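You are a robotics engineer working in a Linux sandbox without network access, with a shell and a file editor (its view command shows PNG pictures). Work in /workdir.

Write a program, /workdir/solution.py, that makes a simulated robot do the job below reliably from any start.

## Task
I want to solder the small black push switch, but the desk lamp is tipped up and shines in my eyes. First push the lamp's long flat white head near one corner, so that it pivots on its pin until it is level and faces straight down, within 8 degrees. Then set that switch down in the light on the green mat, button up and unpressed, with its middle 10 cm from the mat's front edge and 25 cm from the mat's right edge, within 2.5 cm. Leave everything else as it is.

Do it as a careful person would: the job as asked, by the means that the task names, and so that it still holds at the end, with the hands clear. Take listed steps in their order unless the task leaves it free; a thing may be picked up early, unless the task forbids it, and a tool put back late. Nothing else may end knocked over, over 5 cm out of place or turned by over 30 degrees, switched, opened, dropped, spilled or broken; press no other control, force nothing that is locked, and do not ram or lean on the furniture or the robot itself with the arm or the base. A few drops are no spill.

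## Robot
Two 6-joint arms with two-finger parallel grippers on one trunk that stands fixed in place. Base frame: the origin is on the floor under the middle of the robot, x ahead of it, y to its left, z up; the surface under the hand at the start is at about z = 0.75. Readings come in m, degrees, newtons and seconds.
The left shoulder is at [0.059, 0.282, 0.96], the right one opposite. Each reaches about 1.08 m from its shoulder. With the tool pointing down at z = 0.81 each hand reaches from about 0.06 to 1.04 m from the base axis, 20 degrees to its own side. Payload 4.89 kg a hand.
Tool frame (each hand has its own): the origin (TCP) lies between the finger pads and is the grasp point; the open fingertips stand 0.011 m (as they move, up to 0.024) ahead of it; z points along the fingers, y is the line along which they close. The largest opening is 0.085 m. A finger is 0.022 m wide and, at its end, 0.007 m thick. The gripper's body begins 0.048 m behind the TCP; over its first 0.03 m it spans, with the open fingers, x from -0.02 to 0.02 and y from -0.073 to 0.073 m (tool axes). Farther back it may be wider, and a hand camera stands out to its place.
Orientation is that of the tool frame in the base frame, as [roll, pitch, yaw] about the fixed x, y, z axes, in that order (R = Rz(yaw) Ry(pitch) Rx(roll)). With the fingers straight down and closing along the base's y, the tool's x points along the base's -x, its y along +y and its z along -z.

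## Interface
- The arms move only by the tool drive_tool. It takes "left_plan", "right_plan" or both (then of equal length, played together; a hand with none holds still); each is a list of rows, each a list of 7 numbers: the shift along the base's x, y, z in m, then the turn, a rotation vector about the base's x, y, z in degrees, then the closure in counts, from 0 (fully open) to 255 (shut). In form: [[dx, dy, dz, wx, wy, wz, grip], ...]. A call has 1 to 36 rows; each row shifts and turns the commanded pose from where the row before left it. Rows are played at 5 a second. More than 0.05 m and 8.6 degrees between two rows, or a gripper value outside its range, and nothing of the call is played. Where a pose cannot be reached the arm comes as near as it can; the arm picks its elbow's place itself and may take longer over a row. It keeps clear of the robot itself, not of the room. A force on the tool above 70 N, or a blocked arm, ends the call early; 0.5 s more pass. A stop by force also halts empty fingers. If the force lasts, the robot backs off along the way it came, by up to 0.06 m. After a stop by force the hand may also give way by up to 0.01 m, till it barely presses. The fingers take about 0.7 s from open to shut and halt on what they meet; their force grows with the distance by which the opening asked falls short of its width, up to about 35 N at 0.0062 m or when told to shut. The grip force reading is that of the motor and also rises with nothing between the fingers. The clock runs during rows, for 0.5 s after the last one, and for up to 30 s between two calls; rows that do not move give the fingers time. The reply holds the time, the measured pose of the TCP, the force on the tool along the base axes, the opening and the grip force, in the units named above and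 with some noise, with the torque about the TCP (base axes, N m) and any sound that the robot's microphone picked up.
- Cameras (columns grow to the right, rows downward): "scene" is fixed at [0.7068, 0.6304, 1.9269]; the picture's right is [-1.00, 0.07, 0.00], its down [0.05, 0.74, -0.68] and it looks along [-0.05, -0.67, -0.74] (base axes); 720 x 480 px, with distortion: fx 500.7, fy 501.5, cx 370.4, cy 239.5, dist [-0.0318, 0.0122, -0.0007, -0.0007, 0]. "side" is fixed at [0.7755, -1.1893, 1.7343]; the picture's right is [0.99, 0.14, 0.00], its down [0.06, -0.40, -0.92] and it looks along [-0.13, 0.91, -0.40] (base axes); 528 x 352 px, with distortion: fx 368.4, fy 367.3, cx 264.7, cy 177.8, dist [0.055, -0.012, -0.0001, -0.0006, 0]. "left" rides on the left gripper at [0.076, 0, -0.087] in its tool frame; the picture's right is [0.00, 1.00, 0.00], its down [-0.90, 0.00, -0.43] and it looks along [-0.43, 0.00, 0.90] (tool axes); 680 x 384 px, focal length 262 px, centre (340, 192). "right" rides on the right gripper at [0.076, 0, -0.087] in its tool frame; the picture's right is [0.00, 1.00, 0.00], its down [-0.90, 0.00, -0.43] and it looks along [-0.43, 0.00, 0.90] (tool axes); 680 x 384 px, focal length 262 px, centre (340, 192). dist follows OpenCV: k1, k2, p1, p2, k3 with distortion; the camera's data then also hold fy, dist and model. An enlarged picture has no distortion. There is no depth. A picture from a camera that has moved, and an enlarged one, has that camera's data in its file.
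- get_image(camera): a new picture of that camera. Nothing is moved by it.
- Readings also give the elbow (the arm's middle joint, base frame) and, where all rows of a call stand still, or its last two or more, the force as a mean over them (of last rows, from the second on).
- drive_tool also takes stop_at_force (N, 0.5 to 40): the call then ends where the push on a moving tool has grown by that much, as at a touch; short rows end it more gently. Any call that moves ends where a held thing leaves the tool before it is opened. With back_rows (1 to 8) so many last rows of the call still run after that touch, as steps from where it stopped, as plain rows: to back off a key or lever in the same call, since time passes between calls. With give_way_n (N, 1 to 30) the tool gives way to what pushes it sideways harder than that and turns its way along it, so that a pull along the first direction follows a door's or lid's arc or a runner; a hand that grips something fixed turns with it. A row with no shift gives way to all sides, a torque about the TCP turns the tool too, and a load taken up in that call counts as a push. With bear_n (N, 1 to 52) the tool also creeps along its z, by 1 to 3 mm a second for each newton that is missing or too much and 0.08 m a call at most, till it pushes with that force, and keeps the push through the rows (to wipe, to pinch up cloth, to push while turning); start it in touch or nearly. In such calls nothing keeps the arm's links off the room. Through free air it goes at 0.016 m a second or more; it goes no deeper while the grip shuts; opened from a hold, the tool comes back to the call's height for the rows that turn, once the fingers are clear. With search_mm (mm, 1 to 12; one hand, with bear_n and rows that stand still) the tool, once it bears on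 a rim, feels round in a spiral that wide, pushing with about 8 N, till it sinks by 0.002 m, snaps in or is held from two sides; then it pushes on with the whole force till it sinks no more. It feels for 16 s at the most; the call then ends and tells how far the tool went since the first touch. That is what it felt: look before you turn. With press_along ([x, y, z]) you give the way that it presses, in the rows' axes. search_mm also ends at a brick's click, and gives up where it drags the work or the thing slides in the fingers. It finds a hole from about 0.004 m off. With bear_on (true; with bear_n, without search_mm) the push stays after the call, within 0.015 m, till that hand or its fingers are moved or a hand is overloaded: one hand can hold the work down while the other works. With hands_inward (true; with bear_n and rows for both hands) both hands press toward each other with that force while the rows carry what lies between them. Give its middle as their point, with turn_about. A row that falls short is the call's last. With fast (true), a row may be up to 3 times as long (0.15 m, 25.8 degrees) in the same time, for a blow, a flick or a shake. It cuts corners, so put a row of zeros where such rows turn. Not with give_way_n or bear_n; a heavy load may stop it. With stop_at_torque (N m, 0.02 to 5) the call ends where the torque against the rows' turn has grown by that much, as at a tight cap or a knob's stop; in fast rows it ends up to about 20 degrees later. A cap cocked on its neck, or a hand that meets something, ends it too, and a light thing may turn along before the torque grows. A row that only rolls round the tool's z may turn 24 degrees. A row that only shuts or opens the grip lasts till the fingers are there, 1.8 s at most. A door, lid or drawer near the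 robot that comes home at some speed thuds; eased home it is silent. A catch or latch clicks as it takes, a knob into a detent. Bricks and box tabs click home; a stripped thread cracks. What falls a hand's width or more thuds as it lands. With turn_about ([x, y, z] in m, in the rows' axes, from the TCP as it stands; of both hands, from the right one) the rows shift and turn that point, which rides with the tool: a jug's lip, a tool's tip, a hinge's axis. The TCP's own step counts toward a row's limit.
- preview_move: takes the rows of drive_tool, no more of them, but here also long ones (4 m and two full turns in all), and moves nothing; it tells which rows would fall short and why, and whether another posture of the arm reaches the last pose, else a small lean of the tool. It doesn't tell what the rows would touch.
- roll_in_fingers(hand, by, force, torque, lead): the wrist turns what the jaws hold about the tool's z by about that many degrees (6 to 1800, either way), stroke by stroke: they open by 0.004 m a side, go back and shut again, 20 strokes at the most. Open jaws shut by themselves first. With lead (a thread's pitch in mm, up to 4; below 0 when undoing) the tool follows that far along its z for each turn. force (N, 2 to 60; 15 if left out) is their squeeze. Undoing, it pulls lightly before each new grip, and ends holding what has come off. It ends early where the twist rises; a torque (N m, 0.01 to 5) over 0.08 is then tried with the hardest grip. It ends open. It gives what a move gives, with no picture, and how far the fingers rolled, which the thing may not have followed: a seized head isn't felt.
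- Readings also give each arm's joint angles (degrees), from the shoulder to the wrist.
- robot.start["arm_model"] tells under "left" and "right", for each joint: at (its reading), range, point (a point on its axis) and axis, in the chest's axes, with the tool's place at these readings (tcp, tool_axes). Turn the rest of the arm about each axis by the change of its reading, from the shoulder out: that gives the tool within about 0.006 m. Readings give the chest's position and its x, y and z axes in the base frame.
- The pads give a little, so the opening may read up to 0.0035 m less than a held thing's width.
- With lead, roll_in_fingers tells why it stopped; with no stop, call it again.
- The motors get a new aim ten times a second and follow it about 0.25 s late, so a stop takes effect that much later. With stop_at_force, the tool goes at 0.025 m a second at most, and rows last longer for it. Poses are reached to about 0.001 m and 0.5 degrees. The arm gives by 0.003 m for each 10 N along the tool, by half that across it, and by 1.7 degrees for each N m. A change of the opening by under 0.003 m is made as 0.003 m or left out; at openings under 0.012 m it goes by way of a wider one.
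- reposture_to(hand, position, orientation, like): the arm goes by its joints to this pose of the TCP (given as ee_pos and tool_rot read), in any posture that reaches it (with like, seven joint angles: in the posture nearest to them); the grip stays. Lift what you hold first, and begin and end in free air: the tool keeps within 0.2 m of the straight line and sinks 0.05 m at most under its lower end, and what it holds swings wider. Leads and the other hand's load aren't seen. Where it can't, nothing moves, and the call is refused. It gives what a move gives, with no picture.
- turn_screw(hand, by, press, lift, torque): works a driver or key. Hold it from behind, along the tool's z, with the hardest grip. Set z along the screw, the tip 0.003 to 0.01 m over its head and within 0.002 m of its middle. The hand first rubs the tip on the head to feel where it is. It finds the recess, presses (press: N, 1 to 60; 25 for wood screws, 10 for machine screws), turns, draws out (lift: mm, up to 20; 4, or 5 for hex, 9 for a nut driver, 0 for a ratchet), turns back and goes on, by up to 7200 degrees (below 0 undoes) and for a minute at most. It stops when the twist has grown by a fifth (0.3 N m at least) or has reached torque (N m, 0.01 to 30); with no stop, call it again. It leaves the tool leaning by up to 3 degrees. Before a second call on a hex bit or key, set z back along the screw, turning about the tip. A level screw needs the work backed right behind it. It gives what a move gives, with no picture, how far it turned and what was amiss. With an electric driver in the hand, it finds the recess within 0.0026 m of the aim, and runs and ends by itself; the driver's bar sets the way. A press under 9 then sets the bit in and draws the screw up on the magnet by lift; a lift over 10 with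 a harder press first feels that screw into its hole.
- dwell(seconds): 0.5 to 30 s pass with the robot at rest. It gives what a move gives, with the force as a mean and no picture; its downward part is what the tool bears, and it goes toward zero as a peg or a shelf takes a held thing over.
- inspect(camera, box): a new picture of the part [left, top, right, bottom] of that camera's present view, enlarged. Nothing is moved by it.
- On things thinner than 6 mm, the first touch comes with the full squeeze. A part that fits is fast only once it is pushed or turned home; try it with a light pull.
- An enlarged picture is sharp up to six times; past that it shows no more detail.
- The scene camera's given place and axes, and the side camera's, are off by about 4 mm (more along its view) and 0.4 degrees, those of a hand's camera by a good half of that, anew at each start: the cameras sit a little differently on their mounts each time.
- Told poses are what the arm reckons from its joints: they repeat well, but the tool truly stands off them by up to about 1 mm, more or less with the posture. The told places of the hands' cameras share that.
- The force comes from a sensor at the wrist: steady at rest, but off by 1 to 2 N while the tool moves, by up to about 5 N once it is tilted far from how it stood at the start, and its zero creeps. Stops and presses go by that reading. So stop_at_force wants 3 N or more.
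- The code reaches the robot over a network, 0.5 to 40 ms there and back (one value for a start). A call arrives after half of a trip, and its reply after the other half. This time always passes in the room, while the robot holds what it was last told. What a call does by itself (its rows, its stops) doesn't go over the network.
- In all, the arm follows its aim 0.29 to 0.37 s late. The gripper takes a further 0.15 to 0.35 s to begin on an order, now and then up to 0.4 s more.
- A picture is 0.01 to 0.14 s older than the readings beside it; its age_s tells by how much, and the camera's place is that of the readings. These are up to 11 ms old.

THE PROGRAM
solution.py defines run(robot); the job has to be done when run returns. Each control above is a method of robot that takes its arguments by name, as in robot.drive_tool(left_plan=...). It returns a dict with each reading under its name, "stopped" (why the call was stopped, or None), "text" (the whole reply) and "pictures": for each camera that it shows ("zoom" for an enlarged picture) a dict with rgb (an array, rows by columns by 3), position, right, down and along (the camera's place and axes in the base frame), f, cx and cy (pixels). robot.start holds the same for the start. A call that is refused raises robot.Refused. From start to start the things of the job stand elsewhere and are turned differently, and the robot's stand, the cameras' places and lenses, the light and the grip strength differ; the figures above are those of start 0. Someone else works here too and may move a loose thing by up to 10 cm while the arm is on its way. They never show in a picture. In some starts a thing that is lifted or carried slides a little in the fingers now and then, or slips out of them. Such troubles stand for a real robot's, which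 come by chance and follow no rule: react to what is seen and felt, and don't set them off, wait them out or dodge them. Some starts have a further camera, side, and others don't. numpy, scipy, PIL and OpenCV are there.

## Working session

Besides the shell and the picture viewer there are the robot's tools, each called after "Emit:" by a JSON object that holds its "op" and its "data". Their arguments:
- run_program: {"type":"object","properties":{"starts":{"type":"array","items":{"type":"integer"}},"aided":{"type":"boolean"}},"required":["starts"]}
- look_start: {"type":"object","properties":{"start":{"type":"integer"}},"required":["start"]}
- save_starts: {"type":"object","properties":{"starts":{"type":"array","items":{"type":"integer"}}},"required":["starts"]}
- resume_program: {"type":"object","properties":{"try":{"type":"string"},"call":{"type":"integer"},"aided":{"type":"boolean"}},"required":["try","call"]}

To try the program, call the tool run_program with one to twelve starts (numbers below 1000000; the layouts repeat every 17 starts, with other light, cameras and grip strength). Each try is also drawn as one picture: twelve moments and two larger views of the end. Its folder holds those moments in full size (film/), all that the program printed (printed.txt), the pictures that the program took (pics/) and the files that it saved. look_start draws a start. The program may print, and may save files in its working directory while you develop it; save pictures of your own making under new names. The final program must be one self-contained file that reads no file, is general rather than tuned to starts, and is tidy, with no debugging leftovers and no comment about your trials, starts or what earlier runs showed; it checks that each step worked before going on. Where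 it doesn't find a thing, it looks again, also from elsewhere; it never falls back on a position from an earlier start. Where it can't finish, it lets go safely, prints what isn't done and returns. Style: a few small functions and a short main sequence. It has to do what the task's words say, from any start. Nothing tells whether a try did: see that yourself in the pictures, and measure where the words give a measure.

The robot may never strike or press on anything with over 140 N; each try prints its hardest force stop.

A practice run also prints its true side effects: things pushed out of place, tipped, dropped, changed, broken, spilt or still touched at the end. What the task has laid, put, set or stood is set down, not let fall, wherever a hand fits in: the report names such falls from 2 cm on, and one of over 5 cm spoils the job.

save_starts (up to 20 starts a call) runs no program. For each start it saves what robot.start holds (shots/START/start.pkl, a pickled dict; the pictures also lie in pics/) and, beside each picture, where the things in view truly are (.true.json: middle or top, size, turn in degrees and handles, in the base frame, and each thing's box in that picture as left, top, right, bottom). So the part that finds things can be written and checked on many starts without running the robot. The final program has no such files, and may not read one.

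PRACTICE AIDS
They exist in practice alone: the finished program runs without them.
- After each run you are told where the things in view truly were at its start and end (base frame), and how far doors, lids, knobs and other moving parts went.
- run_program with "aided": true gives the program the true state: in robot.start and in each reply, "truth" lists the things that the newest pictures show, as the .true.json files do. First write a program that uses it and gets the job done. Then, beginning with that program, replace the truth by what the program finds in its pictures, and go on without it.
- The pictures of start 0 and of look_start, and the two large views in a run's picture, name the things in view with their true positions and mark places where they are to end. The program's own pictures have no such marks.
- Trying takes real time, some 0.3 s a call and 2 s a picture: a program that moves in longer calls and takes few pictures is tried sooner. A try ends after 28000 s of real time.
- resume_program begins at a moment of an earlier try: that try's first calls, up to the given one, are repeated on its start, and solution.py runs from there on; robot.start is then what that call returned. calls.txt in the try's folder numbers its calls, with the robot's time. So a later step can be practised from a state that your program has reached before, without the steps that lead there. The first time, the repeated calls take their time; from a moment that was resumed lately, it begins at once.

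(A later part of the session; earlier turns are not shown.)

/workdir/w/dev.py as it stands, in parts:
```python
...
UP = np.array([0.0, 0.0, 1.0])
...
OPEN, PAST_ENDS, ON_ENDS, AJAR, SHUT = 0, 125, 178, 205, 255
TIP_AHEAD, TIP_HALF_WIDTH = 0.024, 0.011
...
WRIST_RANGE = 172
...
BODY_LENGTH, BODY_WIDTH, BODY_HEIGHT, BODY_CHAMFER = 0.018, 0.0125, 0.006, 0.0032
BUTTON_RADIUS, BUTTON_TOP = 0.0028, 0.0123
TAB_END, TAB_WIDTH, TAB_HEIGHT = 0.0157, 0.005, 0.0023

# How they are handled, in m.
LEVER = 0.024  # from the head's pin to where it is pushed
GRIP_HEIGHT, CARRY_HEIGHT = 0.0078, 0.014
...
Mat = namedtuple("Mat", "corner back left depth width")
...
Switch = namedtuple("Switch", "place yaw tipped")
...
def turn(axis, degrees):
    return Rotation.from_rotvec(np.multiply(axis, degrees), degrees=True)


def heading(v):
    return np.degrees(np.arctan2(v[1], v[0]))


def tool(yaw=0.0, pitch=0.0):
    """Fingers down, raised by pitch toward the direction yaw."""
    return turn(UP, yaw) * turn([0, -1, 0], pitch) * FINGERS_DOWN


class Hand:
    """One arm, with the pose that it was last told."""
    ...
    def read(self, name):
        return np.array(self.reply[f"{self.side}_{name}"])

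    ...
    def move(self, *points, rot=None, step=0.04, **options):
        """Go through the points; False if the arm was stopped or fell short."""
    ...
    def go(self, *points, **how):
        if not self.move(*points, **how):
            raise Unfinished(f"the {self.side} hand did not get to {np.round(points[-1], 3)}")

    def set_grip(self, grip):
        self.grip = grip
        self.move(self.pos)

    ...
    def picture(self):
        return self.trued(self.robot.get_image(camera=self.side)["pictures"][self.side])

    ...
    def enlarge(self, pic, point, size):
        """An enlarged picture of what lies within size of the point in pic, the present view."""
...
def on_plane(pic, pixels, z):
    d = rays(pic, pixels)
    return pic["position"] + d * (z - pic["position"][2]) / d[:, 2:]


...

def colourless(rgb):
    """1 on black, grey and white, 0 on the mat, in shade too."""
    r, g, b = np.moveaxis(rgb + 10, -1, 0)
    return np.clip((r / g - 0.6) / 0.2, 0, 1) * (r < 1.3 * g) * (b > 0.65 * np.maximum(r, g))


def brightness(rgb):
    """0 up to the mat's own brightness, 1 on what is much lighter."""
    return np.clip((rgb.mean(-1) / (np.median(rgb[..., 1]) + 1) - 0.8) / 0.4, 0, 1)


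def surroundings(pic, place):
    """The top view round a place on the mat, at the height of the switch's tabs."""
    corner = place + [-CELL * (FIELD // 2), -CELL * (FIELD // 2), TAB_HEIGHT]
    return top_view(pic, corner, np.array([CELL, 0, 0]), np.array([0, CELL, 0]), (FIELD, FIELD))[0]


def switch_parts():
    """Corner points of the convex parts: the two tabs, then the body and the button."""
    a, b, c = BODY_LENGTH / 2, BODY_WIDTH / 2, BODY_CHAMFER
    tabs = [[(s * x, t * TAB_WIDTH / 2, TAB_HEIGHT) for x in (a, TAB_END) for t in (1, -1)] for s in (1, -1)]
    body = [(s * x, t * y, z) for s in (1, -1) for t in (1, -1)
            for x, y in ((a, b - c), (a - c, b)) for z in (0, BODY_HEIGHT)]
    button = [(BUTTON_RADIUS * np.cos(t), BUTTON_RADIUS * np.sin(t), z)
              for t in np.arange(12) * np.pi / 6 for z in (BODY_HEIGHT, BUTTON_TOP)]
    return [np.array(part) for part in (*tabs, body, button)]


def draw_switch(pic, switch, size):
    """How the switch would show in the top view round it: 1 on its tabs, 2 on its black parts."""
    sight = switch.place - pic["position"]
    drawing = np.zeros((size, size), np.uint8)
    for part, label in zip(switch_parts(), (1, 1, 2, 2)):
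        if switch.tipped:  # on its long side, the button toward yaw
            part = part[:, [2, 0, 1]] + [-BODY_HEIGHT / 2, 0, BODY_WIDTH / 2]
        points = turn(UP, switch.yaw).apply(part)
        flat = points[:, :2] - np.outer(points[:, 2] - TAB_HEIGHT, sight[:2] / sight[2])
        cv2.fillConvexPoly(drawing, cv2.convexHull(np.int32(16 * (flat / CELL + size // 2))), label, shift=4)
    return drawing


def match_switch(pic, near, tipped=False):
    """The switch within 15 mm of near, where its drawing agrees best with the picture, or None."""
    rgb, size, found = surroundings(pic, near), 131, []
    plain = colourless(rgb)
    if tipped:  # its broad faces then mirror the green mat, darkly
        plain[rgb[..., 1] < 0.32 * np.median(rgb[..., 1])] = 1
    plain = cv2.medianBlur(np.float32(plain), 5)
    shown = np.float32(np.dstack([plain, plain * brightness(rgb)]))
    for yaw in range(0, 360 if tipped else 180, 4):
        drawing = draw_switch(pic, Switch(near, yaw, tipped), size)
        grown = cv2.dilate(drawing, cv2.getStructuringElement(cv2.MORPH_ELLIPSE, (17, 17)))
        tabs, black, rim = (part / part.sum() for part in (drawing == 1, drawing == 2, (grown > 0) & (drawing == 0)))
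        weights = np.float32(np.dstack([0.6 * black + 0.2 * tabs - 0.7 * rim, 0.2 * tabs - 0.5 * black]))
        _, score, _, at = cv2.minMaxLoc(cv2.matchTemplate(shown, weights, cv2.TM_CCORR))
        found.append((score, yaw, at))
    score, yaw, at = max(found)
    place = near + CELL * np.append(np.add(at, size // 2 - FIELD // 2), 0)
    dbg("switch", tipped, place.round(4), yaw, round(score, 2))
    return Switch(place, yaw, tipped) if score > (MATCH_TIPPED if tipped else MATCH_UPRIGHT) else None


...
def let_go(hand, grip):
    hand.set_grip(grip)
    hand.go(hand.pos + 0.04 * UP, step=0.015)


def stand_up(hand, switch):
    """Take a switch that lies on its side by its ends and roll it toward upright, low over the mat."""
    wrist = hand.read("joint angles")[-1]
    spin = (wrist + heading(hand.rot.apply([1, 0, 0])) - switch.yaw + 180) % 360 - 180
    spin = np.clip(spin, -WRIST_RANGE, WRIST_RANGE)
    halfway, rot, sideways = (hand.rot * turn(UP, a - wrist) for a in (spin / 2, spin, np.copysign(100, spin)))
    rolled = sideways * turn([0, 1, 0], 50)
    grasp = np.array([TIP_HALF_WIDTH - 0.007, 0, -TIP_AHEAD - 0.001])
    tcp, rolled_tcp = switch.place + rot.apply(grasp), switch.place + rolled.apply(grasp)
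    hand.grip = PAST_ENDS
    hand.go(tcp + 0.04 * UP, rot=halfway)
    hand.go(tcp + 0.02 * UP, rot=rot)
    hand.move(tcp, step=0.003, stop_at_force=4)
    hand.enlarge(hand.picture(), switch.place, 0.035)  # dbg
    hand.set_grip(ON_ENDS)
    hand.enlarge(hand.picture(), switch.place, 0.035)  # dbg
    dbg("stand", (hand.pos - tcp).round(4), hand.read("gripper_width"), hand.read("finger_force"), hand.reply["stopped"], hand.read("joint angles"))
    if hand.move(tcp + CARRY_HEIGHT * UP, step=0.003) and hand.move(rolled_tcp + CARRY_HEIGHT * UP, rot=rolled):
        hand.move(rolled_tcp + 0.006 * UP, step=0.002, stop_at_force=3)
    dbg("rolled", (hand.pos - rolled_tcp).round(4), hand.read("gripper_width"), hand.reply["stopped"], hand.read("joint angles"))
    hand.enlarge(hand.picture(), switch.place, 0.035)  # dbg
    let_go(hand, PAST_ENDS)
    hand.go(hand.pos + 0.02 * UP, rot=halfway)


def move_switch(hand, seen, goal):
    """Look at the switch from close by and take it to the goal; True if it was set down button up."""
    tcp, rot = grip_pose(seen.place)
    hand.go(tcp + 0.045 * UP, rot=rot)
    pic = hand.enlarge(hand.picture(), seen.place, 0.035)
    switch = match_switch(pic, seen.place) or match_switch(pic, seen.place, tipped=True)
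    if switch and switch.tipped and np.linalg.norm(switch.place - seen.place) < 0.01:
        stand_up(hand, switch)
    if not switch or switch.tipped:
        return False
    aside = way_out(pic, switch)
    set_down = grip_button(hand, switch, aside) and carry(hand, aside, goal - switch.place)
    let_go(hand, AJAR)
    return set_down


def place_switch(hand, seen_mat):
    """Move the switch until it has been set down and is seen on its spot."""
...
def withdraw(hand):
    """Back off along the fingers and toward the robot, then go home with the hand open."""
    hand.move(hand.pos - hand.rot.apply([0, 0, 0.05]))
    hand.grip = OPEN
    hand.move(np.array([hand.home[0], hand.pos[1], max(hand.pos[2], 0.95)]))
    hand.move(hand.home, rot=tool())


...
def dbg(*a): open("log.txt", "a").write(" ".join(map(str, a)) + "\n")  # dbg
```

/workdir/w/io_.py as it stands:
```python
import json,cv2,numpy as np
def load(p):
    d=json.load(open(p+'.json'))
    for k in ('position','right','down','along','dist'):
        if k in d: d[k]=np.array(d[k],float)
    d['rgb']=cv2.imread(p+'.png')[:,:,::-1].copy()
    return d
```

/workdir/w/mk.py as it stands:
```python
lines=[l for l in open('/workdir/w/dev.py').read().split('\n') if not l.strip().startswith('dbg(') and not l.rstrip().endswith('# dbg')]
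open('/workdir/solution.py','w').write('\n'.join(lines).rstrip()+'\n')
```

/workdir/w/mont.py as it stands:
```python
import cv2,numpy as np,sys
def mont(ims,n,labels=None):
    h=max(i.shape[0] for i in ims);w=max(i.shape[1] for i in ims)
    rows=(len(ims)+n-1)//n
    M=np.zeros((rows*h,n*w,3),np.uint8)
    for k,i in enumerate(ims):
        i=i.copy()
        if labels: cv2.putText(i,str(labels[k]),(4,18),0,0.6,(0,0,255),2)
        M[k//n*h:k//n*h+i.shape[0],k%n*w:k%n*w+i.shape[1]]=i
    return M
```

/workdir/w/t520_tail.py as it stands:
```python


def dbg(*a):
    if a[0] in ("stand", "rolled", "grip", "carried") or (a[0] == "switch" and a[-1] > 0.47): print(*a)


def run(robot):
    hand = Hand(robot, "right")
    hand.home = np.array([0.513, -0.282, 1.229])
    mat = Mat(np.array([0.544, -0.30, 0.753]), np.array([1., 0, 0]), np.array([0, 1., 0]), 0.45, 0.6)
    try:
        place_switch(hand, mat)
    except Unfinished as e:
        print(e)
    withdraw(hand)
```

View /workdir/w/m.png

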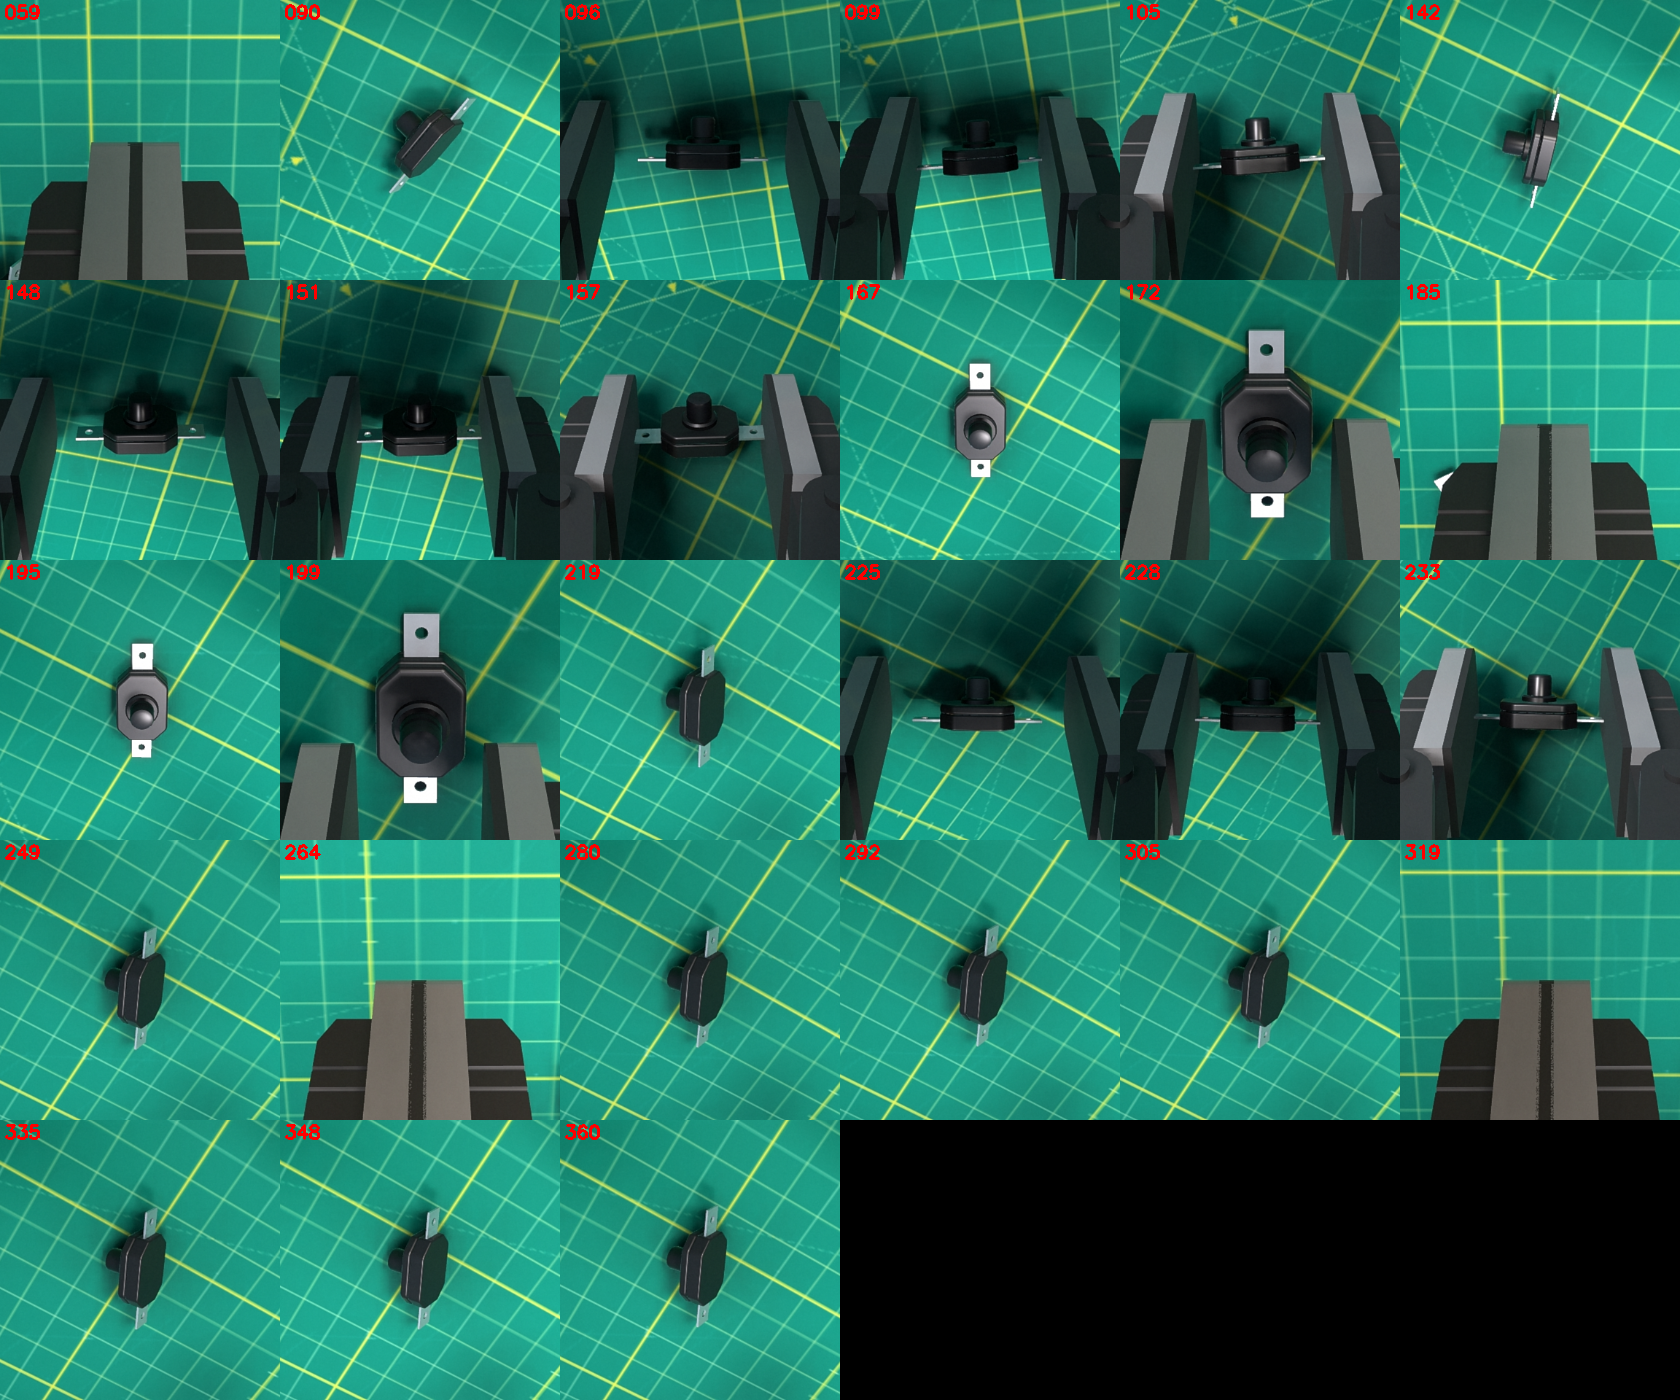

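```bash
cd /workdir && python3 - <<'E'
s=open('w/dev.py').read()
s=s.replace('''def switch_parts():
    """Corner points of the convex parts: the two tabs, then the body and the button."""
    a, b, c = BODY_LENGTH / 2, BODY_WIDTH / 2, BODY_CHAMFER
    tabs = [[(s * x, t * TAB_WIDTH / 2, TAB_HEIGHT) for x in (a, TAB_END) for t in (1, -1)] for s in (1, -1)]
    body = [(s * x, t * y, z) for s in (1, -1) for t in (1, -1)
            for x, y in ((a, b - c), (a - c, b)) for z in (0, BODY_HEIGHT)]
    button = [(BUTTON_RADIUS * np.cos(t), BUTTON_RADIUS * np.sin(t), z)
              for t in np.arange(12) * np.pi / 6 for z in (BODY_HEIGHT, BUTTON_TOP)]
    return [np.array(part) for part in (*tabs, body, button)]
''','''def switch_parts(roll):
    """Corner points of the two tabs, the body and the button, rolled about the long axis y toward x."""
    a, b, c = BODY_LENGTH / 2, BODY_WIDTH / 2, BODY_CHAMFER
    tabs = [[(s * TAB_WIDTH / 2, t * y, TAB_HEIGHT) for y in (a, TAB_END) for s in (1, -1)] for t in (1, -1)]
    body = [(s * x, t * y, z) for s in (1, -1) for t in (1, -1)
            for x, y in ((b - c, a), (b, a - c)) for z in (0, BODY_HEIGHT)]
    button = [(BUTTON_RADIUS * np.cos(t), BUTTON_RADIUS * np.sin(t), z)
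              for t in np.arange(12) * np.pi / 6 for z in (BODY_HEIGHT, BUTTON_TOP)]
    parts = [turn([0, 1, 0], roll).apply(part - BODY_HEIGHT / 2 * UP) for part in (*tabs, body, button)]
    return [part - parts[2][:, 2].min() * UP for part in parts]
''')
s=s.replace('''    for part, label in zip(switch_parts(), (1, 1, 2, 2)):
        if switch.tipped:  # on its long side, the button toward yaw
            part = part[:, [2, 0, 1]] + [-BODY_HEIGHT / 2, 0, BODY_WIDTH / 2]
''','''    for part, label in zip(switch_parts(TIPPED_ROLL * switch.tipped), (1, 1, 2, 2)):
''')
s=s.replace("TAB_END, TAB_WIDTH, TAB_HEIGHT = 0.0157, 0.005, 0.0023\n","TAB_END, TAB_WIDTH, TAB_HEIGHT = 0.0157, 0.005, 0.0023\nTIPPED_ROLL = 105  # degrees: a tipped switch lies on its long side (90) or leans on its button (119)\n")
open('w/dev.py','w').write(s)
E
cat > w/rolls2.py <<'E'
import sys,glob,pickle
sys.path.insert(0,'w')
import numpy as np,cv2
cv2.setNumThreads(1)
import dev
from dev import *
from io_ import load
dev.dbg=lambda *a:None
def score(pic,near,roll,dark):
    dev.TIPPED_ROLL=roll
    rgb,size,found=surroundings(pic,near),131,[]
    plain=colourless(rgb)
    plain[rgb[...,1]<dark*np.median(rgb[...,1])]=1
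    plain=cv2.medianBlur(np.float32(plain),5)
    shown=np.float32(np.dstack([plain,plain*brightness(rgb)]))
    for yaw in range(0,360,4):
        drawing=draw_switch(pic,Switch(near,yaw,True),size)
        grown = cv2.dilate(drawing, cv2.getStructuringElement(cv2.MORPH_ELLIPSE, (17, 17)))
        tabs, black, rim = (part / part.sum() for part in (drawing == 1, drawing == 2, (grown > 0) & (drawing == 0)))
        weights = np.float32(np.dstack([0.6 * black + 0.2 * tabs - 0.7 * rim, 0.2 * tabs - 0.5 * black]))
        _, sc, _, at = cv2.minMaxLoc(cv2.matchTemplate(shown, weights, cv2.TM_CCORR))
        found.append((round(sc,2),yaw))
    b=max(found)
    return b[0],b[1],max(s for s,y in found if abs((y-b[1]+180)%360-180)>90)
L='''025_start313/057 025_start313/063 025_start313/065 025_start313/069 025_start313/076 032_start24/085 032_start24/115 032_start24/120 032_start24/143 032_start24/182 032_start316/084 032_start316/130 032_start316/141 032_start317/085 032_start317/119 032_start317/140 032_start6/074 032_start6/101 032_start6/130 032_start7/075 032_start7/130 035_start313/077 035_start313/106 036_start313/090 036_start313/106 037_start520/066 037_start520/071 037_start520/080 037_start520/143 039_start520/090 039_start520/142 039_start520/219 039_start520/249 039_start520/280 039_start520/335'''.split()
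for l in L[int(sys.argv[1])::2]:
    r,n=l.split('/')
    p=load(f'runs/{r}/pics/{n}_zoom'); h,w=p['rgb'].shape[:2]
    near=on_plane(p,[w/2,h/2],0.753)[0]
    print(l.ljust(17),round(np.linalg.norm(near-p['position']),2),'  '.join('%.2f/%3d/%.2f'%score(p,near,r,d) for r,d in ((90,.32),(105,.32),(119,.32),(90,.42),(105,.42))))
E
(python3 w/rolls2.py 0 & python3 w/rolls2.py 1; wait) | sort
```

```text
025_start313/057  0.33 0.69/ 84/0.42  0.58/ 84/0.40  0.47/ 84/0.38  0.69/ 84/0.42  0.58/ 84/0.40
025_start313/063  0.36 0.67/ 84/0.43  0.69/ 84/0.44  0.56/ 84/0.47  0.66/ 84/0.43  0.67/ 84/0.43
025_start313/065  0.36 0.41/224/0.36  0.39/224/0.38  0.39/ 24/0.36  0.40/228/0.36  0.39/224/0.38
025_start313/069  0.32 0.69/ 84/0.49  0.58/264/0.57  0.53/264/0.50  0.74/ 84/0.53  0.62/264/0.61
025_start313/076  0.33 0.60/ 84/0.44  0.63/ 84/0.46  0.64/ 84/0.46  0.60/ 84/0.45  0.62/ 84/0.47
032_start24/085   0.18 0.53/120/0.42  0.56/116/0.45  0.56/116/0.46  0.53/120/0.42  0.56/116/0.46
032_start24/115   0.29 0.64/152/0.42  0.71/152/0.37  0.53/152/0.34  0.79/152/0.60  0.80/152/0.52
032_start24/120   0.3 0.50/152/0.40  0.72/152/0.34  0.75/152/0.33  0.52/152/0.40  0.73/152/0.36
032_start24/143   0.18 0.55/152/0.39  0.67/152/0.36  0.55/152/0.34  0.58/152/0.40  0.69/152/0.38
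032_start24/182   0.18 0.66/156/0.51  0.77/156/0.42  0.66/156/0.39  0.70/156/0.50  0.76/156/0.46
032_start316/084  0.18 0.70/ 92/0.45  0.52/ 92/0.47  0.45/ 92/0.42  0.72/ 92/0.45  0.55/ 92/0.47
032_start316/130  0.35 0.56/248/0.39  0.48/248/0.41  0.41/248/0.38  0.59/248/0.40  0.50/248/0.42
032_start316/141  0.18 0.67/248/0.48  0.68/248/0.47  0.70/248/0.47  0.69/248/0.49  0.67/248/0.48
032_start317/085  0.18 0.64/104/0.48  0.56/104/0.43  0.47/108/0.37  0.64/108/0.50  0.60/104/0.45
032_start317/119  0.37 0.41/224/0.37  0.39/228/0.39  0.39/ 28/0.36  0.41/224/0.37  0.39/228/0.39
032_start317/140  0.18 0.66/248/0.45  0.72/248/0.45  0.64/248/0.46  0.67/248/0.47  0.70/248/0.48
032_start6/074    0.18 0.64/112/0.48  0.59/108/0.41  0.48/112/0.38  0.64/108/0.50  0.63/108/0.43
032_start6/101    0.33 0.63/352/0.57  0.59/172/0.58  0.61/172/0.55  0.64/352/0.57  0.59/356/0.59
032_start6/130    0.18 0.55/352/0.37  0.45/352/0.40  0.40/352/0.40  0.72/352/0.53  0.62/352/0.58
032_start7/075    0.18 0.73/116/0.49  0.65/116/0.48  0.54/112/0.42  0.76/116/0.50  0.69/116/0.51
032_start7/130    0.18 0.68/192/0.50  0.74/192/0.50  0.75/192/0.51  0.67/192/0.50  0.72/192/0.50
035_start313/077  0.35 0.59/  8/0.54  0.55/ 16/0.54  0.55/188/0.53  0.61/  8/0.55  0.57/ 12/0.55
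035_start313/106  0.18 0.68/  8/0.57  0.60/188/0.59  0.60/188/0.55  0.69/  8/0.58  0.60/188/0.60
036_start313/090  0.32 0.65/ 24/0.57  0.60/204/0.59  0.66/204/0.55  0.66/ 24/0.58  0.60/204/0.60
036_start313/106  0.18 0.70/ 24/0.58  0.62/204/0.61  0.66/204/0.56  0.71/ 24/0.60  0.62/204/0.62
037_start520/066  0.34 0.54/260/0.49  0.68/260/0.46  0.71/260/0.49  0.53/260/0.47  0.68/260/0.46
037_start520/071  0.3 0.54/260/0.39  0.65/260/0.39  0.57/260/0.38  0.54/260/0.43  0.64/260/0.43
037_start520/080  0.18 0.52/260/0.39  0.61/260/0.38  0.55/260/0.37  0.54/260/0.42  0.62/260/0.42
037_start520/143  0.31 0.47/260/0.43  0.60/260/0.46  0.64/260/0.49  0.47/260/0.43  0.60/260/0.46
039_start520/090  0.18 0.52/260/0.38  0.61/260/0.37  0.56/260/0.36  0.55/260/0.42  0.64/260/0.41
039_start520/142  0.18 0.66/284/0.45  0.62/284/0.37  0.50/284/0.37  0.66/284/0.46  0.61/284/0.40
039_start520/219  0.18 0.49/300/0.39  0.50/300/0.41  0.48/300/0.40  0.47/292/0.42  0.56/300/0.48
039_start520/249  0.18 0.46/296/0.35  0.44/296/0.36  0.42/300/0.34  0.50/292/0.46  0.56/300/0.47
039_start520/280  0.18 0.46/296/0.36  0.44/296/0.37  0.43/300/0.35  0.48/292/0.45  0.56/300/0.47
039_start520/335  0.18 0.47/296/0.35  0.45/296/0.37  0.43/296/0.35  0.49/292/0.45  0.56/300/0.47
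```

```bash
cd /workdir && sed -i 's/((90,.32),(105,.32),(119,.32),(90,.42),(105,.42))/((90,.5),(97,.42),(97,.5),(97,.58))/' w/rolls2.py && (python3 w/rolls2.py 0 & python3 w/rolls2.py 1; wait) | sort
```

```text
025_start313/057  0.33 0.68/ 84/0.42  0.66/ 84/0.41  0.67/ 84/0.42  0.67/ 84/0.46
025_start313/063  0.36 0.66/ 84/0.45  0.69/ 84/0.43  0.67/ 84/0.45  0.65/ 84/0.43
025_start313/065  0.36 0.40/228/0.36  0.40/228/0.37  0.40/228/0.37  0.40/228/0.37
025_start313/069  0.32 0.74/ 84/0.55  0.67/ 84/0.56  0.70/ 84/0.58  0.70/ 84/0.58
025_start313/076  0.33 0.58/ 80/0.46  0.61/ 84/0.47  0.58/ 84/0.47  0.55/ 84/0.47
032_start24/085   0.18 0.53/120/0.42  0.52/120/0.46  0.52/120/0.45  0.53/120/0.45
032_start24/115   0.29 0.77/152/0.59  0.79/152/0.55  0.77/152/0.54  0.75/152/0.54
032_start24/120   0.3 0.54/152/0.40  0.61/152/0.37  0.61/152/0.40  0.60/152/0.43
032_start24/143   0.18 0.70/152/0.53  0.67/152/0.39  0.74/152/0.51  0.72/152/0.50
032_start24/182   0.18 0.72/156/0.49  0.77/156/0.47  0.77/156/0.48  0.75/156/0.49
032_start316/084  0.18 0.77/ 92/0.51  0.65/ 92/0.45  0.71/ 92/0.51  0.73/ 92/0.55
032_start316/130  0.35 0.71/248/0.51  0.56/248/0.40  0.68/248/0.50  0.69/248/0.50
032_start316/141  0.18 0.67/248/0.49  0.71/248/0.49  0.69/248/0.50  0.64/248/0.51
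032_start317/085  0.18 0.66/108/0.50  0.63/108/0.48  0.67/108/0.48  0.66/108/0.47
032_start317/119  0.37 0.41/224/0.36  0.41/224/0.38  0.41/224/0.38  0.40/228/0.38
032_start317/140  0.18 0.65/248/0.47  0.68/248/0.48  0.66/248/0.48  0.62/248/0.48
032_start6/074    0.18 0.65/112/0.49  0.66/108/0.47  0.67/112/0.47  0.66/112/0.46
032_start6/101    0.33 0.65/352/0.58  0.61/352/0.60  0.62/352/0.60  0.62/352/0.58
032_start6/130    0.18 0.73/352/0.54  0.66/352/0.57  0.68/352/0.58  0.69/352/0.59
032_start7/075    0.18 0.75/116/0.52  0.74/116/0.50  0.74/116/0.51  0.71/116/0.52
032_start7/130    0.18 0.65/192/0.50  0.69/192/0.50  0.67/192/0.51  0.65/192/0.51
035_start313/077  0.35 0.63/  8/0.56  0.59/ 12/0.57  0.61/  8/0.56  0.61/  8/0.55
035_start313/106  0.18 0.70/  8/0.58  0.65/  8/0.58  0.65/  8/0.58  0.67/  8/0.58
036_start313/090  0.32 0.67/ 24/0.58  0.62/ 24/0.60  0.64/ 24/0.59  0.65/ 24/0.56
036_start313/106  0.18 0.71/ 24/0.60  0.66/ 24/0.59  0.67/ 24/0.59  0.68/ 24/0.58
037_start520/066  0.34 0.51/260/0.47  0.60/260/0.44  0.57/260/0.45  0.54/260/0.46
037_start520/071  0.3 0.61/252/0.50  0.59/260/0.43  0.65/260/0.51  0.60/260/0.49
037_start520/080  0.18 0.55/252/0.44  0.59/260/0.42  0.58/252/0.45  0.61/260/0.50
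037_start520/143  0.31 0.46/260/0.44  0.53/260/0.44  0.52/260/0.45  0.48/260/0.43
039_start520/090  0.18 0.55/252/0.44  0.59/260/0.41  0.58/252/0.44  0.62/260/0.50
039_start520/142  0.18 0.66/284/0.45  0.68/284/0.43  0.67/284/0.43  0.65/288/0.43
039_start520/219  0.18 0.45/300/0.42  0.49/300/0.46  0.49/300/0.46  0.48/300/0.45
039_start520/249  0.18 0.48/296/0.45  0.50/300/0.44  0.49/300/0.43  0.47/300/0.42
039_start520/280  0.18 0.47/296/0.44  0.50/300/0.43  0.49/300/0.43  0.47/300/0.43
039_start520/335  0.18 0.48/296/0.45  0.50/300/0.43  0.49/296/0.43  0.48/296/0.42
```

```bash
cd /workdir && python3 - <<'E'
import sys; sys.path.insert(0,'w')
import dev; from dev import *
from io_ import load
from mont import mont
dev.dbg=lambda *a:None
ims=[]
for l in ['039_start520/249','039_start520/090','032_start24/085','032_start6/130']:
    r,n=l.split('/')
    p=load(f'runs/{r}/pics/{n}_zoom'); h,w=p['rgb'].shape[:2]
    near=on_plane(p,[w/2,h/2],0.753)[0]
    rgb=surroundings(p,near); m=np.median(rgb[...,1])
    plain=colourless(rgb); plain[rgb[...,1]<0.42*m]=1
    plain=cv2.medianBlur(np.float32(plain),5)
    g=lambda a: np.uint8(np.dstack([a]*3)*255)
    ims+=[np.uint8(rgb[...,::-1]),g(colourless(rgb)),g(plain),g(plain*brightness(rgb))]
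    print(l,np.median(rgb,axis=(0,1)))
cv2.imwrite('w/m.png',cv2.resize(mont(ims,4),None,fx=1.3,fy=1.3))
E
```

```text
039_start520/249 [ 29. 153. 129.]
039_start520/090 [ 29. 157. 130.]
032_start24/085 [ 27. 137. 114.]
032_start6/130 [ 17. 103.  83.]
```

View /workdir/w/m.png

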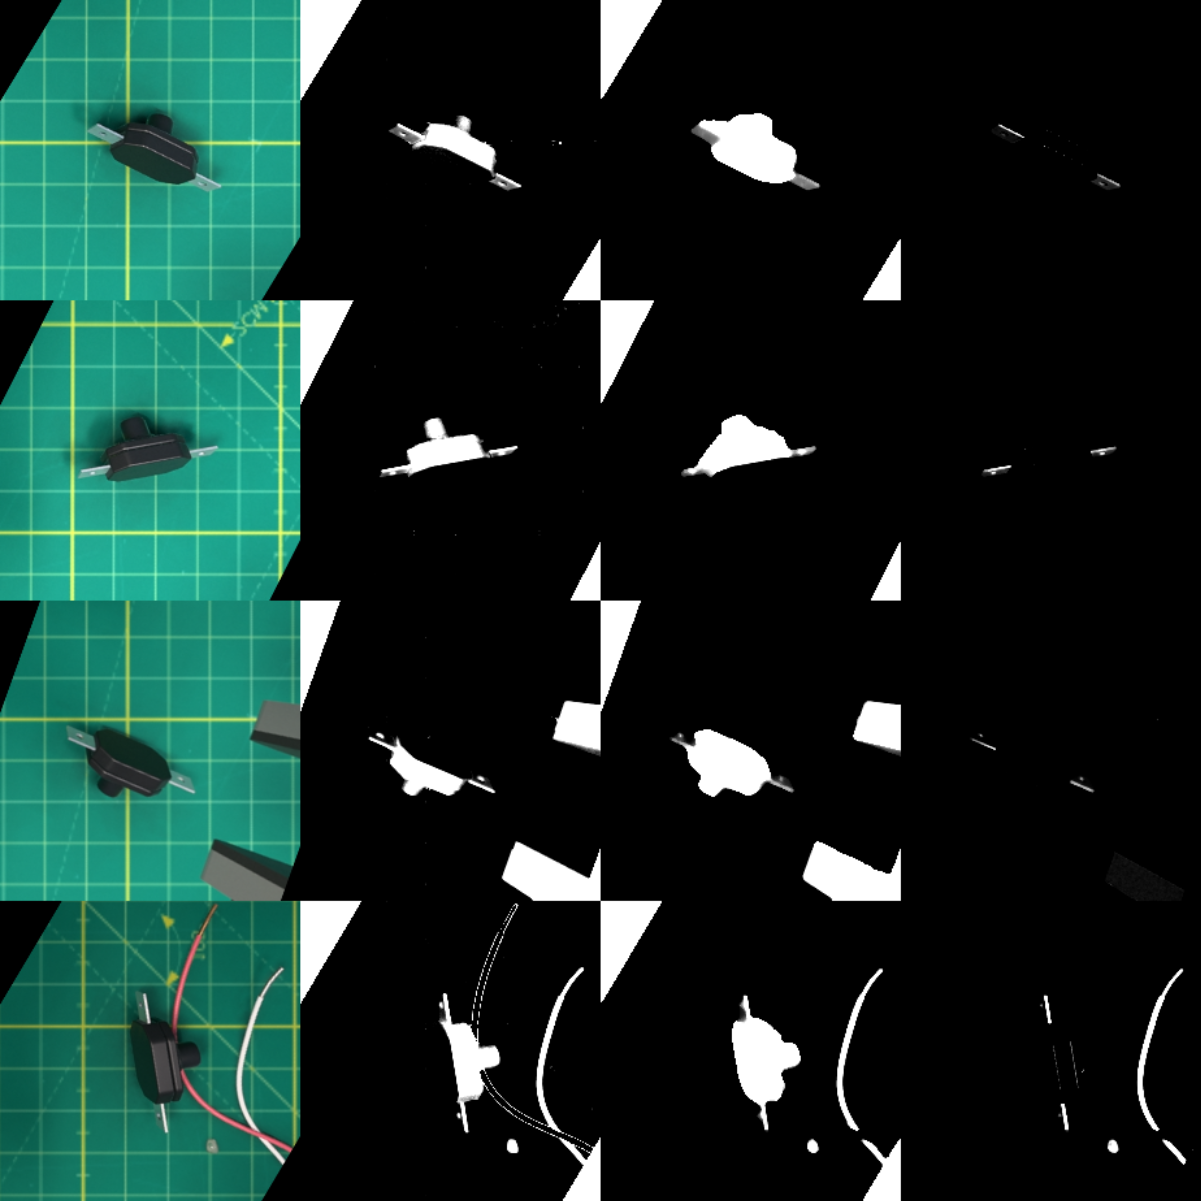

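```bash
cd /workdir && python3 - <<'E'
s=open('w/rolls2.py').read()
s=s.replace('''    plain=colourless(rgb)
    plain[rgb[...,1]<dark*np.median(rgb[...,1])]=1
''','''    r, g, b = np.moveaxis(rgb + 10, -1, 0)
    plain=np.clip((r / g - dark) / 0.2, 0, 1) * (r < 1.3 * g) * (b > 0.65 * np.maximum(r, g))
''').replace('((90,.5),(97,.42),(97,.5),(97,.58))','((90,.42),(97,.36),(97,.42),(97,.48),(102,.42))')
open('w/rolls3.py','w').write(s)
E
(python3 w/rolls3.py 0 & python3 w/rolls3.py 1; wait) | sort
```

```text
025_start313/057  0.33 0.77/ 84/0.47  0.75/ 84/0.48  0.75/ 84/0.49  0.72/ 84/0.49  0.69/ 84/0.47
025_start313/063  0.36 0.79/ 84/0.52  0.76/ 84/0.51  0.78/ 84/0.52  0.79/ 84/0.51  0.76/ 84/0.49
025_start313/065  0.36 0.41/224/0.36  0.40/228/0.38  0.40/228/0.38  0.39/228/0.38  0.39/232/0.38
025_start313/069  0.32 0.61/ 84/0.38  0.58/ 84/0.39  0.56/ 84/0.39  0.53/ 84/0.38  0.52/ 84/0.41
025_start313/076  0.33 0.70/ 84/0.52  0.72/ 84/0.55  0.71/ 84/0.53  0.67/ 84/0.49  0.71/ 84/0.53
032_start24/085   0.18 0.53/116/0.39  0.57/116/0.45  0.54/116/0.39  0.49/116/0.35  0.56/116/0.40
032_start24/115   0.29 0.70/152/0.47  0.74/152/0.50  0.73/152/0.46  0.72/152/0.43  0.73/152/0.46
032_start24/120   0.3 0.57/152/0.46  0.69/152/0.44  0.67/152/0.42  0.64/152/0.39  0.74/152/0.40
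032_start24/143   0.18 0.63/152/0.45  0.71/152/0.47  0.70/152/0.44  0.69/152/0.41  0.71/152/0.44
032_start24/182   0.18 0.72/156/0.57  0.79/156/0.56  0.79/156/0.54  0.77/156/0.51  0.80/156/0.51
032_start316/084  0.18 0.74/ 92/0.47  0.69/ 92/0.49  0.67/ 92/0.48  0.65/ 92/0.47  0.62/ 92/0.48
032_start316/130  0.35 0.60/248/0.42  0.61/248/0.42  0.59/248/0.41  0.56/248/0.39  0.56/248/0.42
032_start316/141  0.18 0.67/248/0.54  0.73/248/0.53  0.72/248/0.52  0.70/248/0.50  0.74/248/0.50
032_start317/085  0.18 0.68/104/0.48  0.67/104/0.46  0.65/104/0.46  0.62/104/0.46  0.63/104/0.45
032_start317/119  0.37 0.41/228/0.37  0.40/232/0.38  0.40/232/0.38  0.38/156/0.36  0.40/228/0.39
032_start317/140  0.18 0.68/248/0.52  0.71/248/0.51  0.71/248/0.50  0.70/248/0.49  0.75/248/0.49
032_start6/074    0.18 0.67/112/0.48  0.68/108/0.48  0.66/108/0.48  0.64/108/0.47  0.63/108/0.44
032_start6/101    0.33 0.50/352/0.38  0.58/352/0.45  0.48/352/0.38  0.39/352/0.35  0.46/352/0.38
032_start6/130    0.18 0.62/352/0.40  0.61/352/0.43  0.58/352/0.41  0.55/352/0.40  0.55/352/0.40
032_start7/075    0.18 0.76/116/0.50  0.73/116/0.50  0.73/116/0.51  0.72/116/0.50  0.70/116/0.51
032_start7/130    0.18 0.69/192/0.57  0.68/192/0.57  0.71/192/0.56  0.70/192/0.53  0.72/192/0.55
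035_start313/077  0.35 0.41/  8/0.32  0.48/  8/0.37  0.38/  8/0.34  0.34/ 12/0.33  0.37/  8/0.36
035_start313/106  0.18 0.57/  8/0.39  0.62/  8/0.42  0.55/  8/0.39  0.49/  8/0.37  0.51/  8/0.39
036_start313/090  0.32 0.50/ 24/0.37  0.57/ 24/0.41  0.48/ 24/0.37  0.42/ 24/0.34  0.45/ 24/0.36
036_start313/106  0.18 0.57/ 24/0.40  0.62/ 24/0.42  0.54/ 24/0.39  0.49/ 24/0.37  0.52/ 24/0.39
037_start520/066  0.34 0.60/260/0.52  0.65/260/0.47  0.66/260/0.47  0.66/256/0.47  0.71/260/0.49
037_start520/071  0.3 0.68/260/0.47  0.75/260/0.51  0.72/260/0.48  0.68/260/0.44  0.73/260/0.47
037_start520/080  0.18 0.67/260/0.48  0.75/260/0.50  0.72/260/0.47  0.68/260/0.43  0.73/260/0.46
037_start520/143  0.31 0.56/260/0.49  0.63/260/0.51  0.63/260/0.50  0.58/260/0.44  0.67/260/0.51
039_start520/090  0.18 0.66/260/0.47  0.73/260/0.49  0.69/260/0.45  0.66/260/0.42  0.74/260/0.45
039_start520/142  0.18 0.76/284/0.51  0.78/284/0.52  0.77/284/0.51  0.75/284/0.49  0.73/284/0.47
039_start520/219  0.18 0.58/296/0.45  0.62/296/0.50  0.60/296/0.46  0.56/296/0.40  0.64/296/0.48
039_start520/249  0.18 0.59/292/0.49  0.62/292/0.53  0.60/296/0.48  0.57/296/0.41  0.63/296/0.49
039_start520/280  0.18 0.59/292/0.48  0.61/292/0.52  0.59/296/0.47  0.57/296/0.40  0.63/296/0.48
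039_start520/335  0.18 0.59/292/0.49  0.62/292/0.53  0.59/296/0.48  0.57/296/0.41  0.63/296/0.49
```

```bash
cd /workdir && python3 - <<'E'
s=open('w/dev.py').read()
s=s.replace('''TIPPED_ROLL = 105  # degrees: a tipped switch lies on its long side (90) or leans on its button (119)''','''TIPPED_ROLL = 97  # degrees; stands for lying on the long side (90) and for leaning on the button (119)''')
s=s.replace('''def colourless(rgb):
    """1 on black, grey and white, 0 on the mat, in shade too."""
    r, g, b = np.moveaxis(rgb + 10, -1, 0)
    return np.clip((r / g - 0.6) / 0.2, 0, 1)''','''def colourless(rgb, least_red=0.6):
    """1 on black, grey and white, 0 on the mat, in shade too."""
    r, g, b = np.moveaxis(rgb + 10, -1, 0)
    return np.clip((r / g - least_red) / 0.2, 0, 1)''')
s=s.replace('''    plain = colourless(rgb)
    if tipped:  # its broad faces then mirror the green mat, darkly
        plain[rgb[..., 1] < 0.32 * np.median(rgb[..., 1])] = 1
    plain = cv2.medianBlur(np.float32(plain), 5)
''','''    plain = colourless(rgb, 0.36) if tipped else colourless(rgb)  # tipped, its broad faces mirror the green mat
    plain = cv2.medianBlur(np.float32(plain), 5)
''')
old=s[s.index('def stand_up'):s.index('def move_switch')]
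new='''def ends_pose(place, rot, lean, height):
    """The TCP's place and turn for holding the switch by its ends, the fingers' lowest edge at this height."""
    rot = rot * turn([0, 1, 0], lean)
    height += TIP_HALF_WIDTH * abs(np.sin(np.radians(lean)))
    return place + height * UP - rot.apply([0, 0, TIP_AHEAD]), rot


def stand_up(hand, switch):
    """Take a tipped switch by its ends and roll it past its balance, low over the mat."""
    wrist = hand.read("joint angles")[-1]
    spin = (wrist + heading(hand.rot.apply([1, 0, 0])) - switch.yaw + 180) % 360 - 180
    spin = np.clip(spin, -WRIST_RANGE, WRIST_RANGE)
    halfway, facing, sideways = (hand.rot * turn(UP, a - wrist) for a in (spin / 2, spin, np.copysign(100, spin)))
    hand.grip = PAST_ENDS
    hand.go(*ends_pose(switch.place, halfway, 0, 0.04)[:1], rot=halfway)
    for lean in (-22, 0):
        tcp, rot = ends_pose(switch.place, facing, lean, 0.001)
        if hand.move(tcp + 0.025 * UP, rot=rot):
            break
    hand.move(tcp, step=0.003, stop_at_force=4)
    hand.set_grip(ON_ENDS)
    hand.enlarge(hand.picture(), switch.place, 0.035)  # dbg
    dbg("stand", lean, (hand.pos - tcp).round(4), hand.read("gripper_width"), hand.read("finger_force"), hand.reply["stopped"], hand.read("joint angles"))
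    rolled_tcp, rolled = ends_pose(switch.place, sideways, 52, 0.001)
    if hand.move(tcp + CARRY_HEIGHT * UP, step=0.003) and hand.move(rolled_tcp + CARRY_HEIGHT * UP, rot=rolled):
        hand.move(rolled_tcp, step=0.002, stop_at_force=3)
    dbg("rolled", (hand.pos - rolled_tcp).round(4), hand.read("gripper_width"), hand.reply["stopped"], hand.read("joint angles"))
    let_go(hand, PAST_ENDS)
    hand.go(hand.pos + 0.02 * UP, rot=halfway)


'''
s=s.replace(old,new)
open('w/dev.py','w').write(s)
E
cat w/dev.py w/t520_tail.py > solution.py
```

```text
(no output)
```

Emit:
{"op": "resume_program", "data": {"try": "037_start520", "call": 45, "aided": false}}

```text
start 520: the program ran to its end; ended at 129 s after 65 calls; force stops 0; side effects: none; picture: runs/040_start520/film.png
truly, at the start (base frame, m): lamp head middle [0.811, 0.105, 1.337], turned to -38.0 degrees (shut -40.0, open 40.0); push switch middle [0.798, -0.069, 0.756], turned 171.0 degrees; craft mat top [0.691, 0.0, 0.753], turned -90.0 degrees
truly, at the end (base frame, m): lamp head middle [0.81, 0.105, 1.337], turned to -2.7 degrees (shut -40.0, open 40.0); push switch middle [0.644, -0.05, 0.756], turned -153.0 degrees; craft mat top [0.691, 0.0, 0.753], turned -90.0 degrees
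truly, parts that move: lamp head turns from -40 (shut) to 40 (open) degrees: -38 at the start, -38 to -2.7 on the way, -2.7 at the end; push switch button slides from 0 (shut) to 2 (open) mm: -0 at the start, -0 to -0 on the way, -0 at the end
switch False [ 0.719  -0.0801  0.7526] 80 0.63
switch True [ 0.7157 -0.0801  0.7526] 260 0.74
stand -22 [0. 0. 0.] 0.0311 18.4 None [  9.6  43.5   0.   91.5 142.8  69.6 -69. ]
rolled [0. 0. 0.] 0.0311 None [ 33.2  57.3   0.   72.5 121.8 141.7 -79.7]
switch False [ 0.7137 -0.0767  0.7526] 116 0.81
  again
switch False [ 0.7128 -0.0776  0.7526] 116 0.8
grip [-0.      0.0007 -0.0013] 0.0056 None
carried [ 0.644 -0.05   0.798] 0.0056 None
switch False [ 0.6459 -0.0501  0.7526] 116 0.82
switch set down 2 mm from its spot
```

```bash
cd /workdir && cat > w/t520b_tail.py <<'E'


def dbg(*a):
    if a[0] in ("stand", "rolled", "grip", "carried", "wide") or (a[0] == "switch" and a[-1] > 0.47): print(*a)


def run(robot):
    hand = Hand(robot, "right")
    hand.home = np.array([0.513, -0.282, 1.229])
    mat = Mat(np.array([0.544, -0.30, 0.753]), np.array([1., 0, 0]), np.array([0, 1., 0]), 0.45, 0.6)
    place = np.array([0.7155, -0.0801, 0.7526])
    base = 80 if YAW < 170 else -100   # the hand's yaw while taking it
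    hand.grip = PAST_ENDS
    tcp, rot = ends_pose(place, tool(80), 0, 0.001)
    hand.go(tcp + 0.03 * UP, rot=rot)
    hand.move(tcp, step=0.003, stop_at_force=4)
    hand.set_grip(ON_ENDS)
    hand.move(tcp + 0.01 * UP, step=0.003)
    hand.move(tcp + 0.01 * UP, rot=tool(80 + (YAW - 260) / 2))
    tcp, rot = ends_pose(np.array([*WHERE, 0.7526]), tool(80 + YAW - 260), FLAT * 29, 0.001)
    hand.move(tcp + 0.01 * UP, rot=rot)
    hand.move(tcp - 0.002 * UP, step=0.002, stop_at_force=3)
    let_go(hand, PAST_ENDS)
    hand.move(hand.pos + 0.03 * UP, rot=tool((80 + YAW - 260) / 2))
    try:
        place_switch(hand, mat)
    except Unfinished as e:
        print(e)
    withdraw(hand)

E
cat > w/h.sh <<'E'
cd /workdir; (cat w/dev.py w/t520b_tail.py; echo "YAW, FLAT, WHERE = $1, $2, ($3, $4)") > solution.py
E
sh w/h.sh 20 0 0.715 -0.08
```

```text
(no output)
```

Emit:
{"op": "resume_program", "data": {"try": "037_start520", "call": 45}}

```text
start 520: the program ran to its end; ended at 122 s after 39 calls; force stops 0; side effects: none; picture: runs/041_start520/film.png
truly, at the start (base frame, m): lamp head middle [0.811, 0.105, 1.337], turned to -38.0 degrees (shut -40.0, open 40.0); push switch middle [0.798, -0.069, 0.756], turned 171.0 degrees; craft mat top [0.691, 0.0, 0.753], turned -90.0 degrees
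truly, at the end (base frame, m): lamp head middle [0.81, 0.105, 1.337], turned to -2.7 degrees (shut -40.0, open 40.0); push switch middle [0.645, -0.049, 0.756], turned 67.0 degrees; craft mat top [0.691, 0.0, 0.753], turned -90.0 degrees
truly, parts that move: lamp head turns from -40 (shut) to 40 (open) degrees: -38 at the start, -38 to -2.7 on the way, -2.7 at the end; push switch button slides from 0 (shut) to 2 (open) mm: -0 at the start, -0 to -0 on the way, -0 at the end
switch False [ 0.7397 -0.089   0.7527] 160 0.77
switch False [ 0.7388 -0.0902  0.7527] 160 0.78
grip [-0.001  -0.0002  0.0001] 0.0056 None
carried [ 0.638 -0.053  0.798] 0.0056 None
switch False [ 0.6463 -0.0495  0.7527] 156 0.81
switch set down 2 mm from its spot
```

```bash
cd /workdir && sh w/h.sh 42 0 0.715 -0.08; cut -c1-150 runs/041_start520/calls.txt | sed -n 44,62p
```

```text
44 62.7 s drive_tool
45 64.4 s drive_tool
46 67.2 s drive_tool
47 70.1 s drive_tool
48 71.4 s drive_tool
49 72.8 s drive_tool
50 76.7 s drive_tool
51 80.8 s drive_tool
52 82.4 s drive_tool
53 83.7 s drive_tool
54 85.0 s drive_tool
55 87.8 s drive_tool
56 90.7 s drive_tool
57 90.7 s get_image
58 90.8 s inspect
59 92.0 s drive_tool
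60 95.9 s drive_tool
61 96.9 s drive_tool
62 98.6 s drive_tool
```

Emit:
{"op": "resume_program", "data": {"try": "037_start520", "call": 45}}

```text
start 520: the program ran to its end; ended at 178 s after 116 calls; force stops 0; side effects: none; picture: runs/042_start520/film.png
truly, at the start (base frame, m): lamp head middle [0.811, 0.105, 1.337], turned to -38.0 degrees (shut -40.0, open 40.0); push switch middle [0.798, -0.069, 0.756], turned 171.0 degrees; craft mat top [0.691, 0.0, 0.753], turned -90.0 degrees
truly, at the end (base frame, m): lamp head middle [0.81, 0.105, 1.337], turned to -2.7 degrees (shut -40.0, open 40.0); push switch middle [0.643, -0.05, 0.756], turned 7.0 degrees; craft mat top [0.691, 0.0, 0.753], turned -90.0 degrees
truly, parts that move: lamp head turns from -40 (shut) to 40 (open) degrees: -38 at the start, -38 to -2.7 on the way, -2.7 at the end; push switch button slides from 0 (shut) to 2 (open) mm: -0 at the start, -0 to 0.2 on the way, -0 at the end
switch False [ 0.7181 -0.0802  0.7527] 44 0.56
switch False [ 0.7172 -0.0802  0.7527] 44 0.66
grip [0.0011 0.0003 0.006 ] 0.0 stopped in row 1 (right hand): the held thing left the tool; the commanded pose is now the measured one
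switch True [ 0.717  -0.0782  0.7527] 84 0.65
  again
switch True [ 0.7176 -0.0803  0.7527] 80 0.6
stand -22 [0. 0. 0.] 0.0311 21.5 None [ 23.4  54.9   0.   62.3 104.5 108.3 125.4]
rolled [0. 0. 0.] 0.0311 None [ -0.2  49.9   0.   88.5 129.3  38.5  78.4]
switch False [ 0.7208 -0.083   0.7527] 100 0.79
  again
switch False [ 0.7202 -0.0839  0.7527] 100 0.76
grip [ 0.0012  0.0015 -0.0016] 0.0056 None
carried [ 0.644 -0.05   0.798] 0.0056 None
switch False [ 0.6452 -0.0503  0.7527] 96 0.83
switch set down 1 mm from its spot
```

```bash
cd /workdir && sh w/h.sh 200 0 0.74 -0.12
```

```text
(no output)
```

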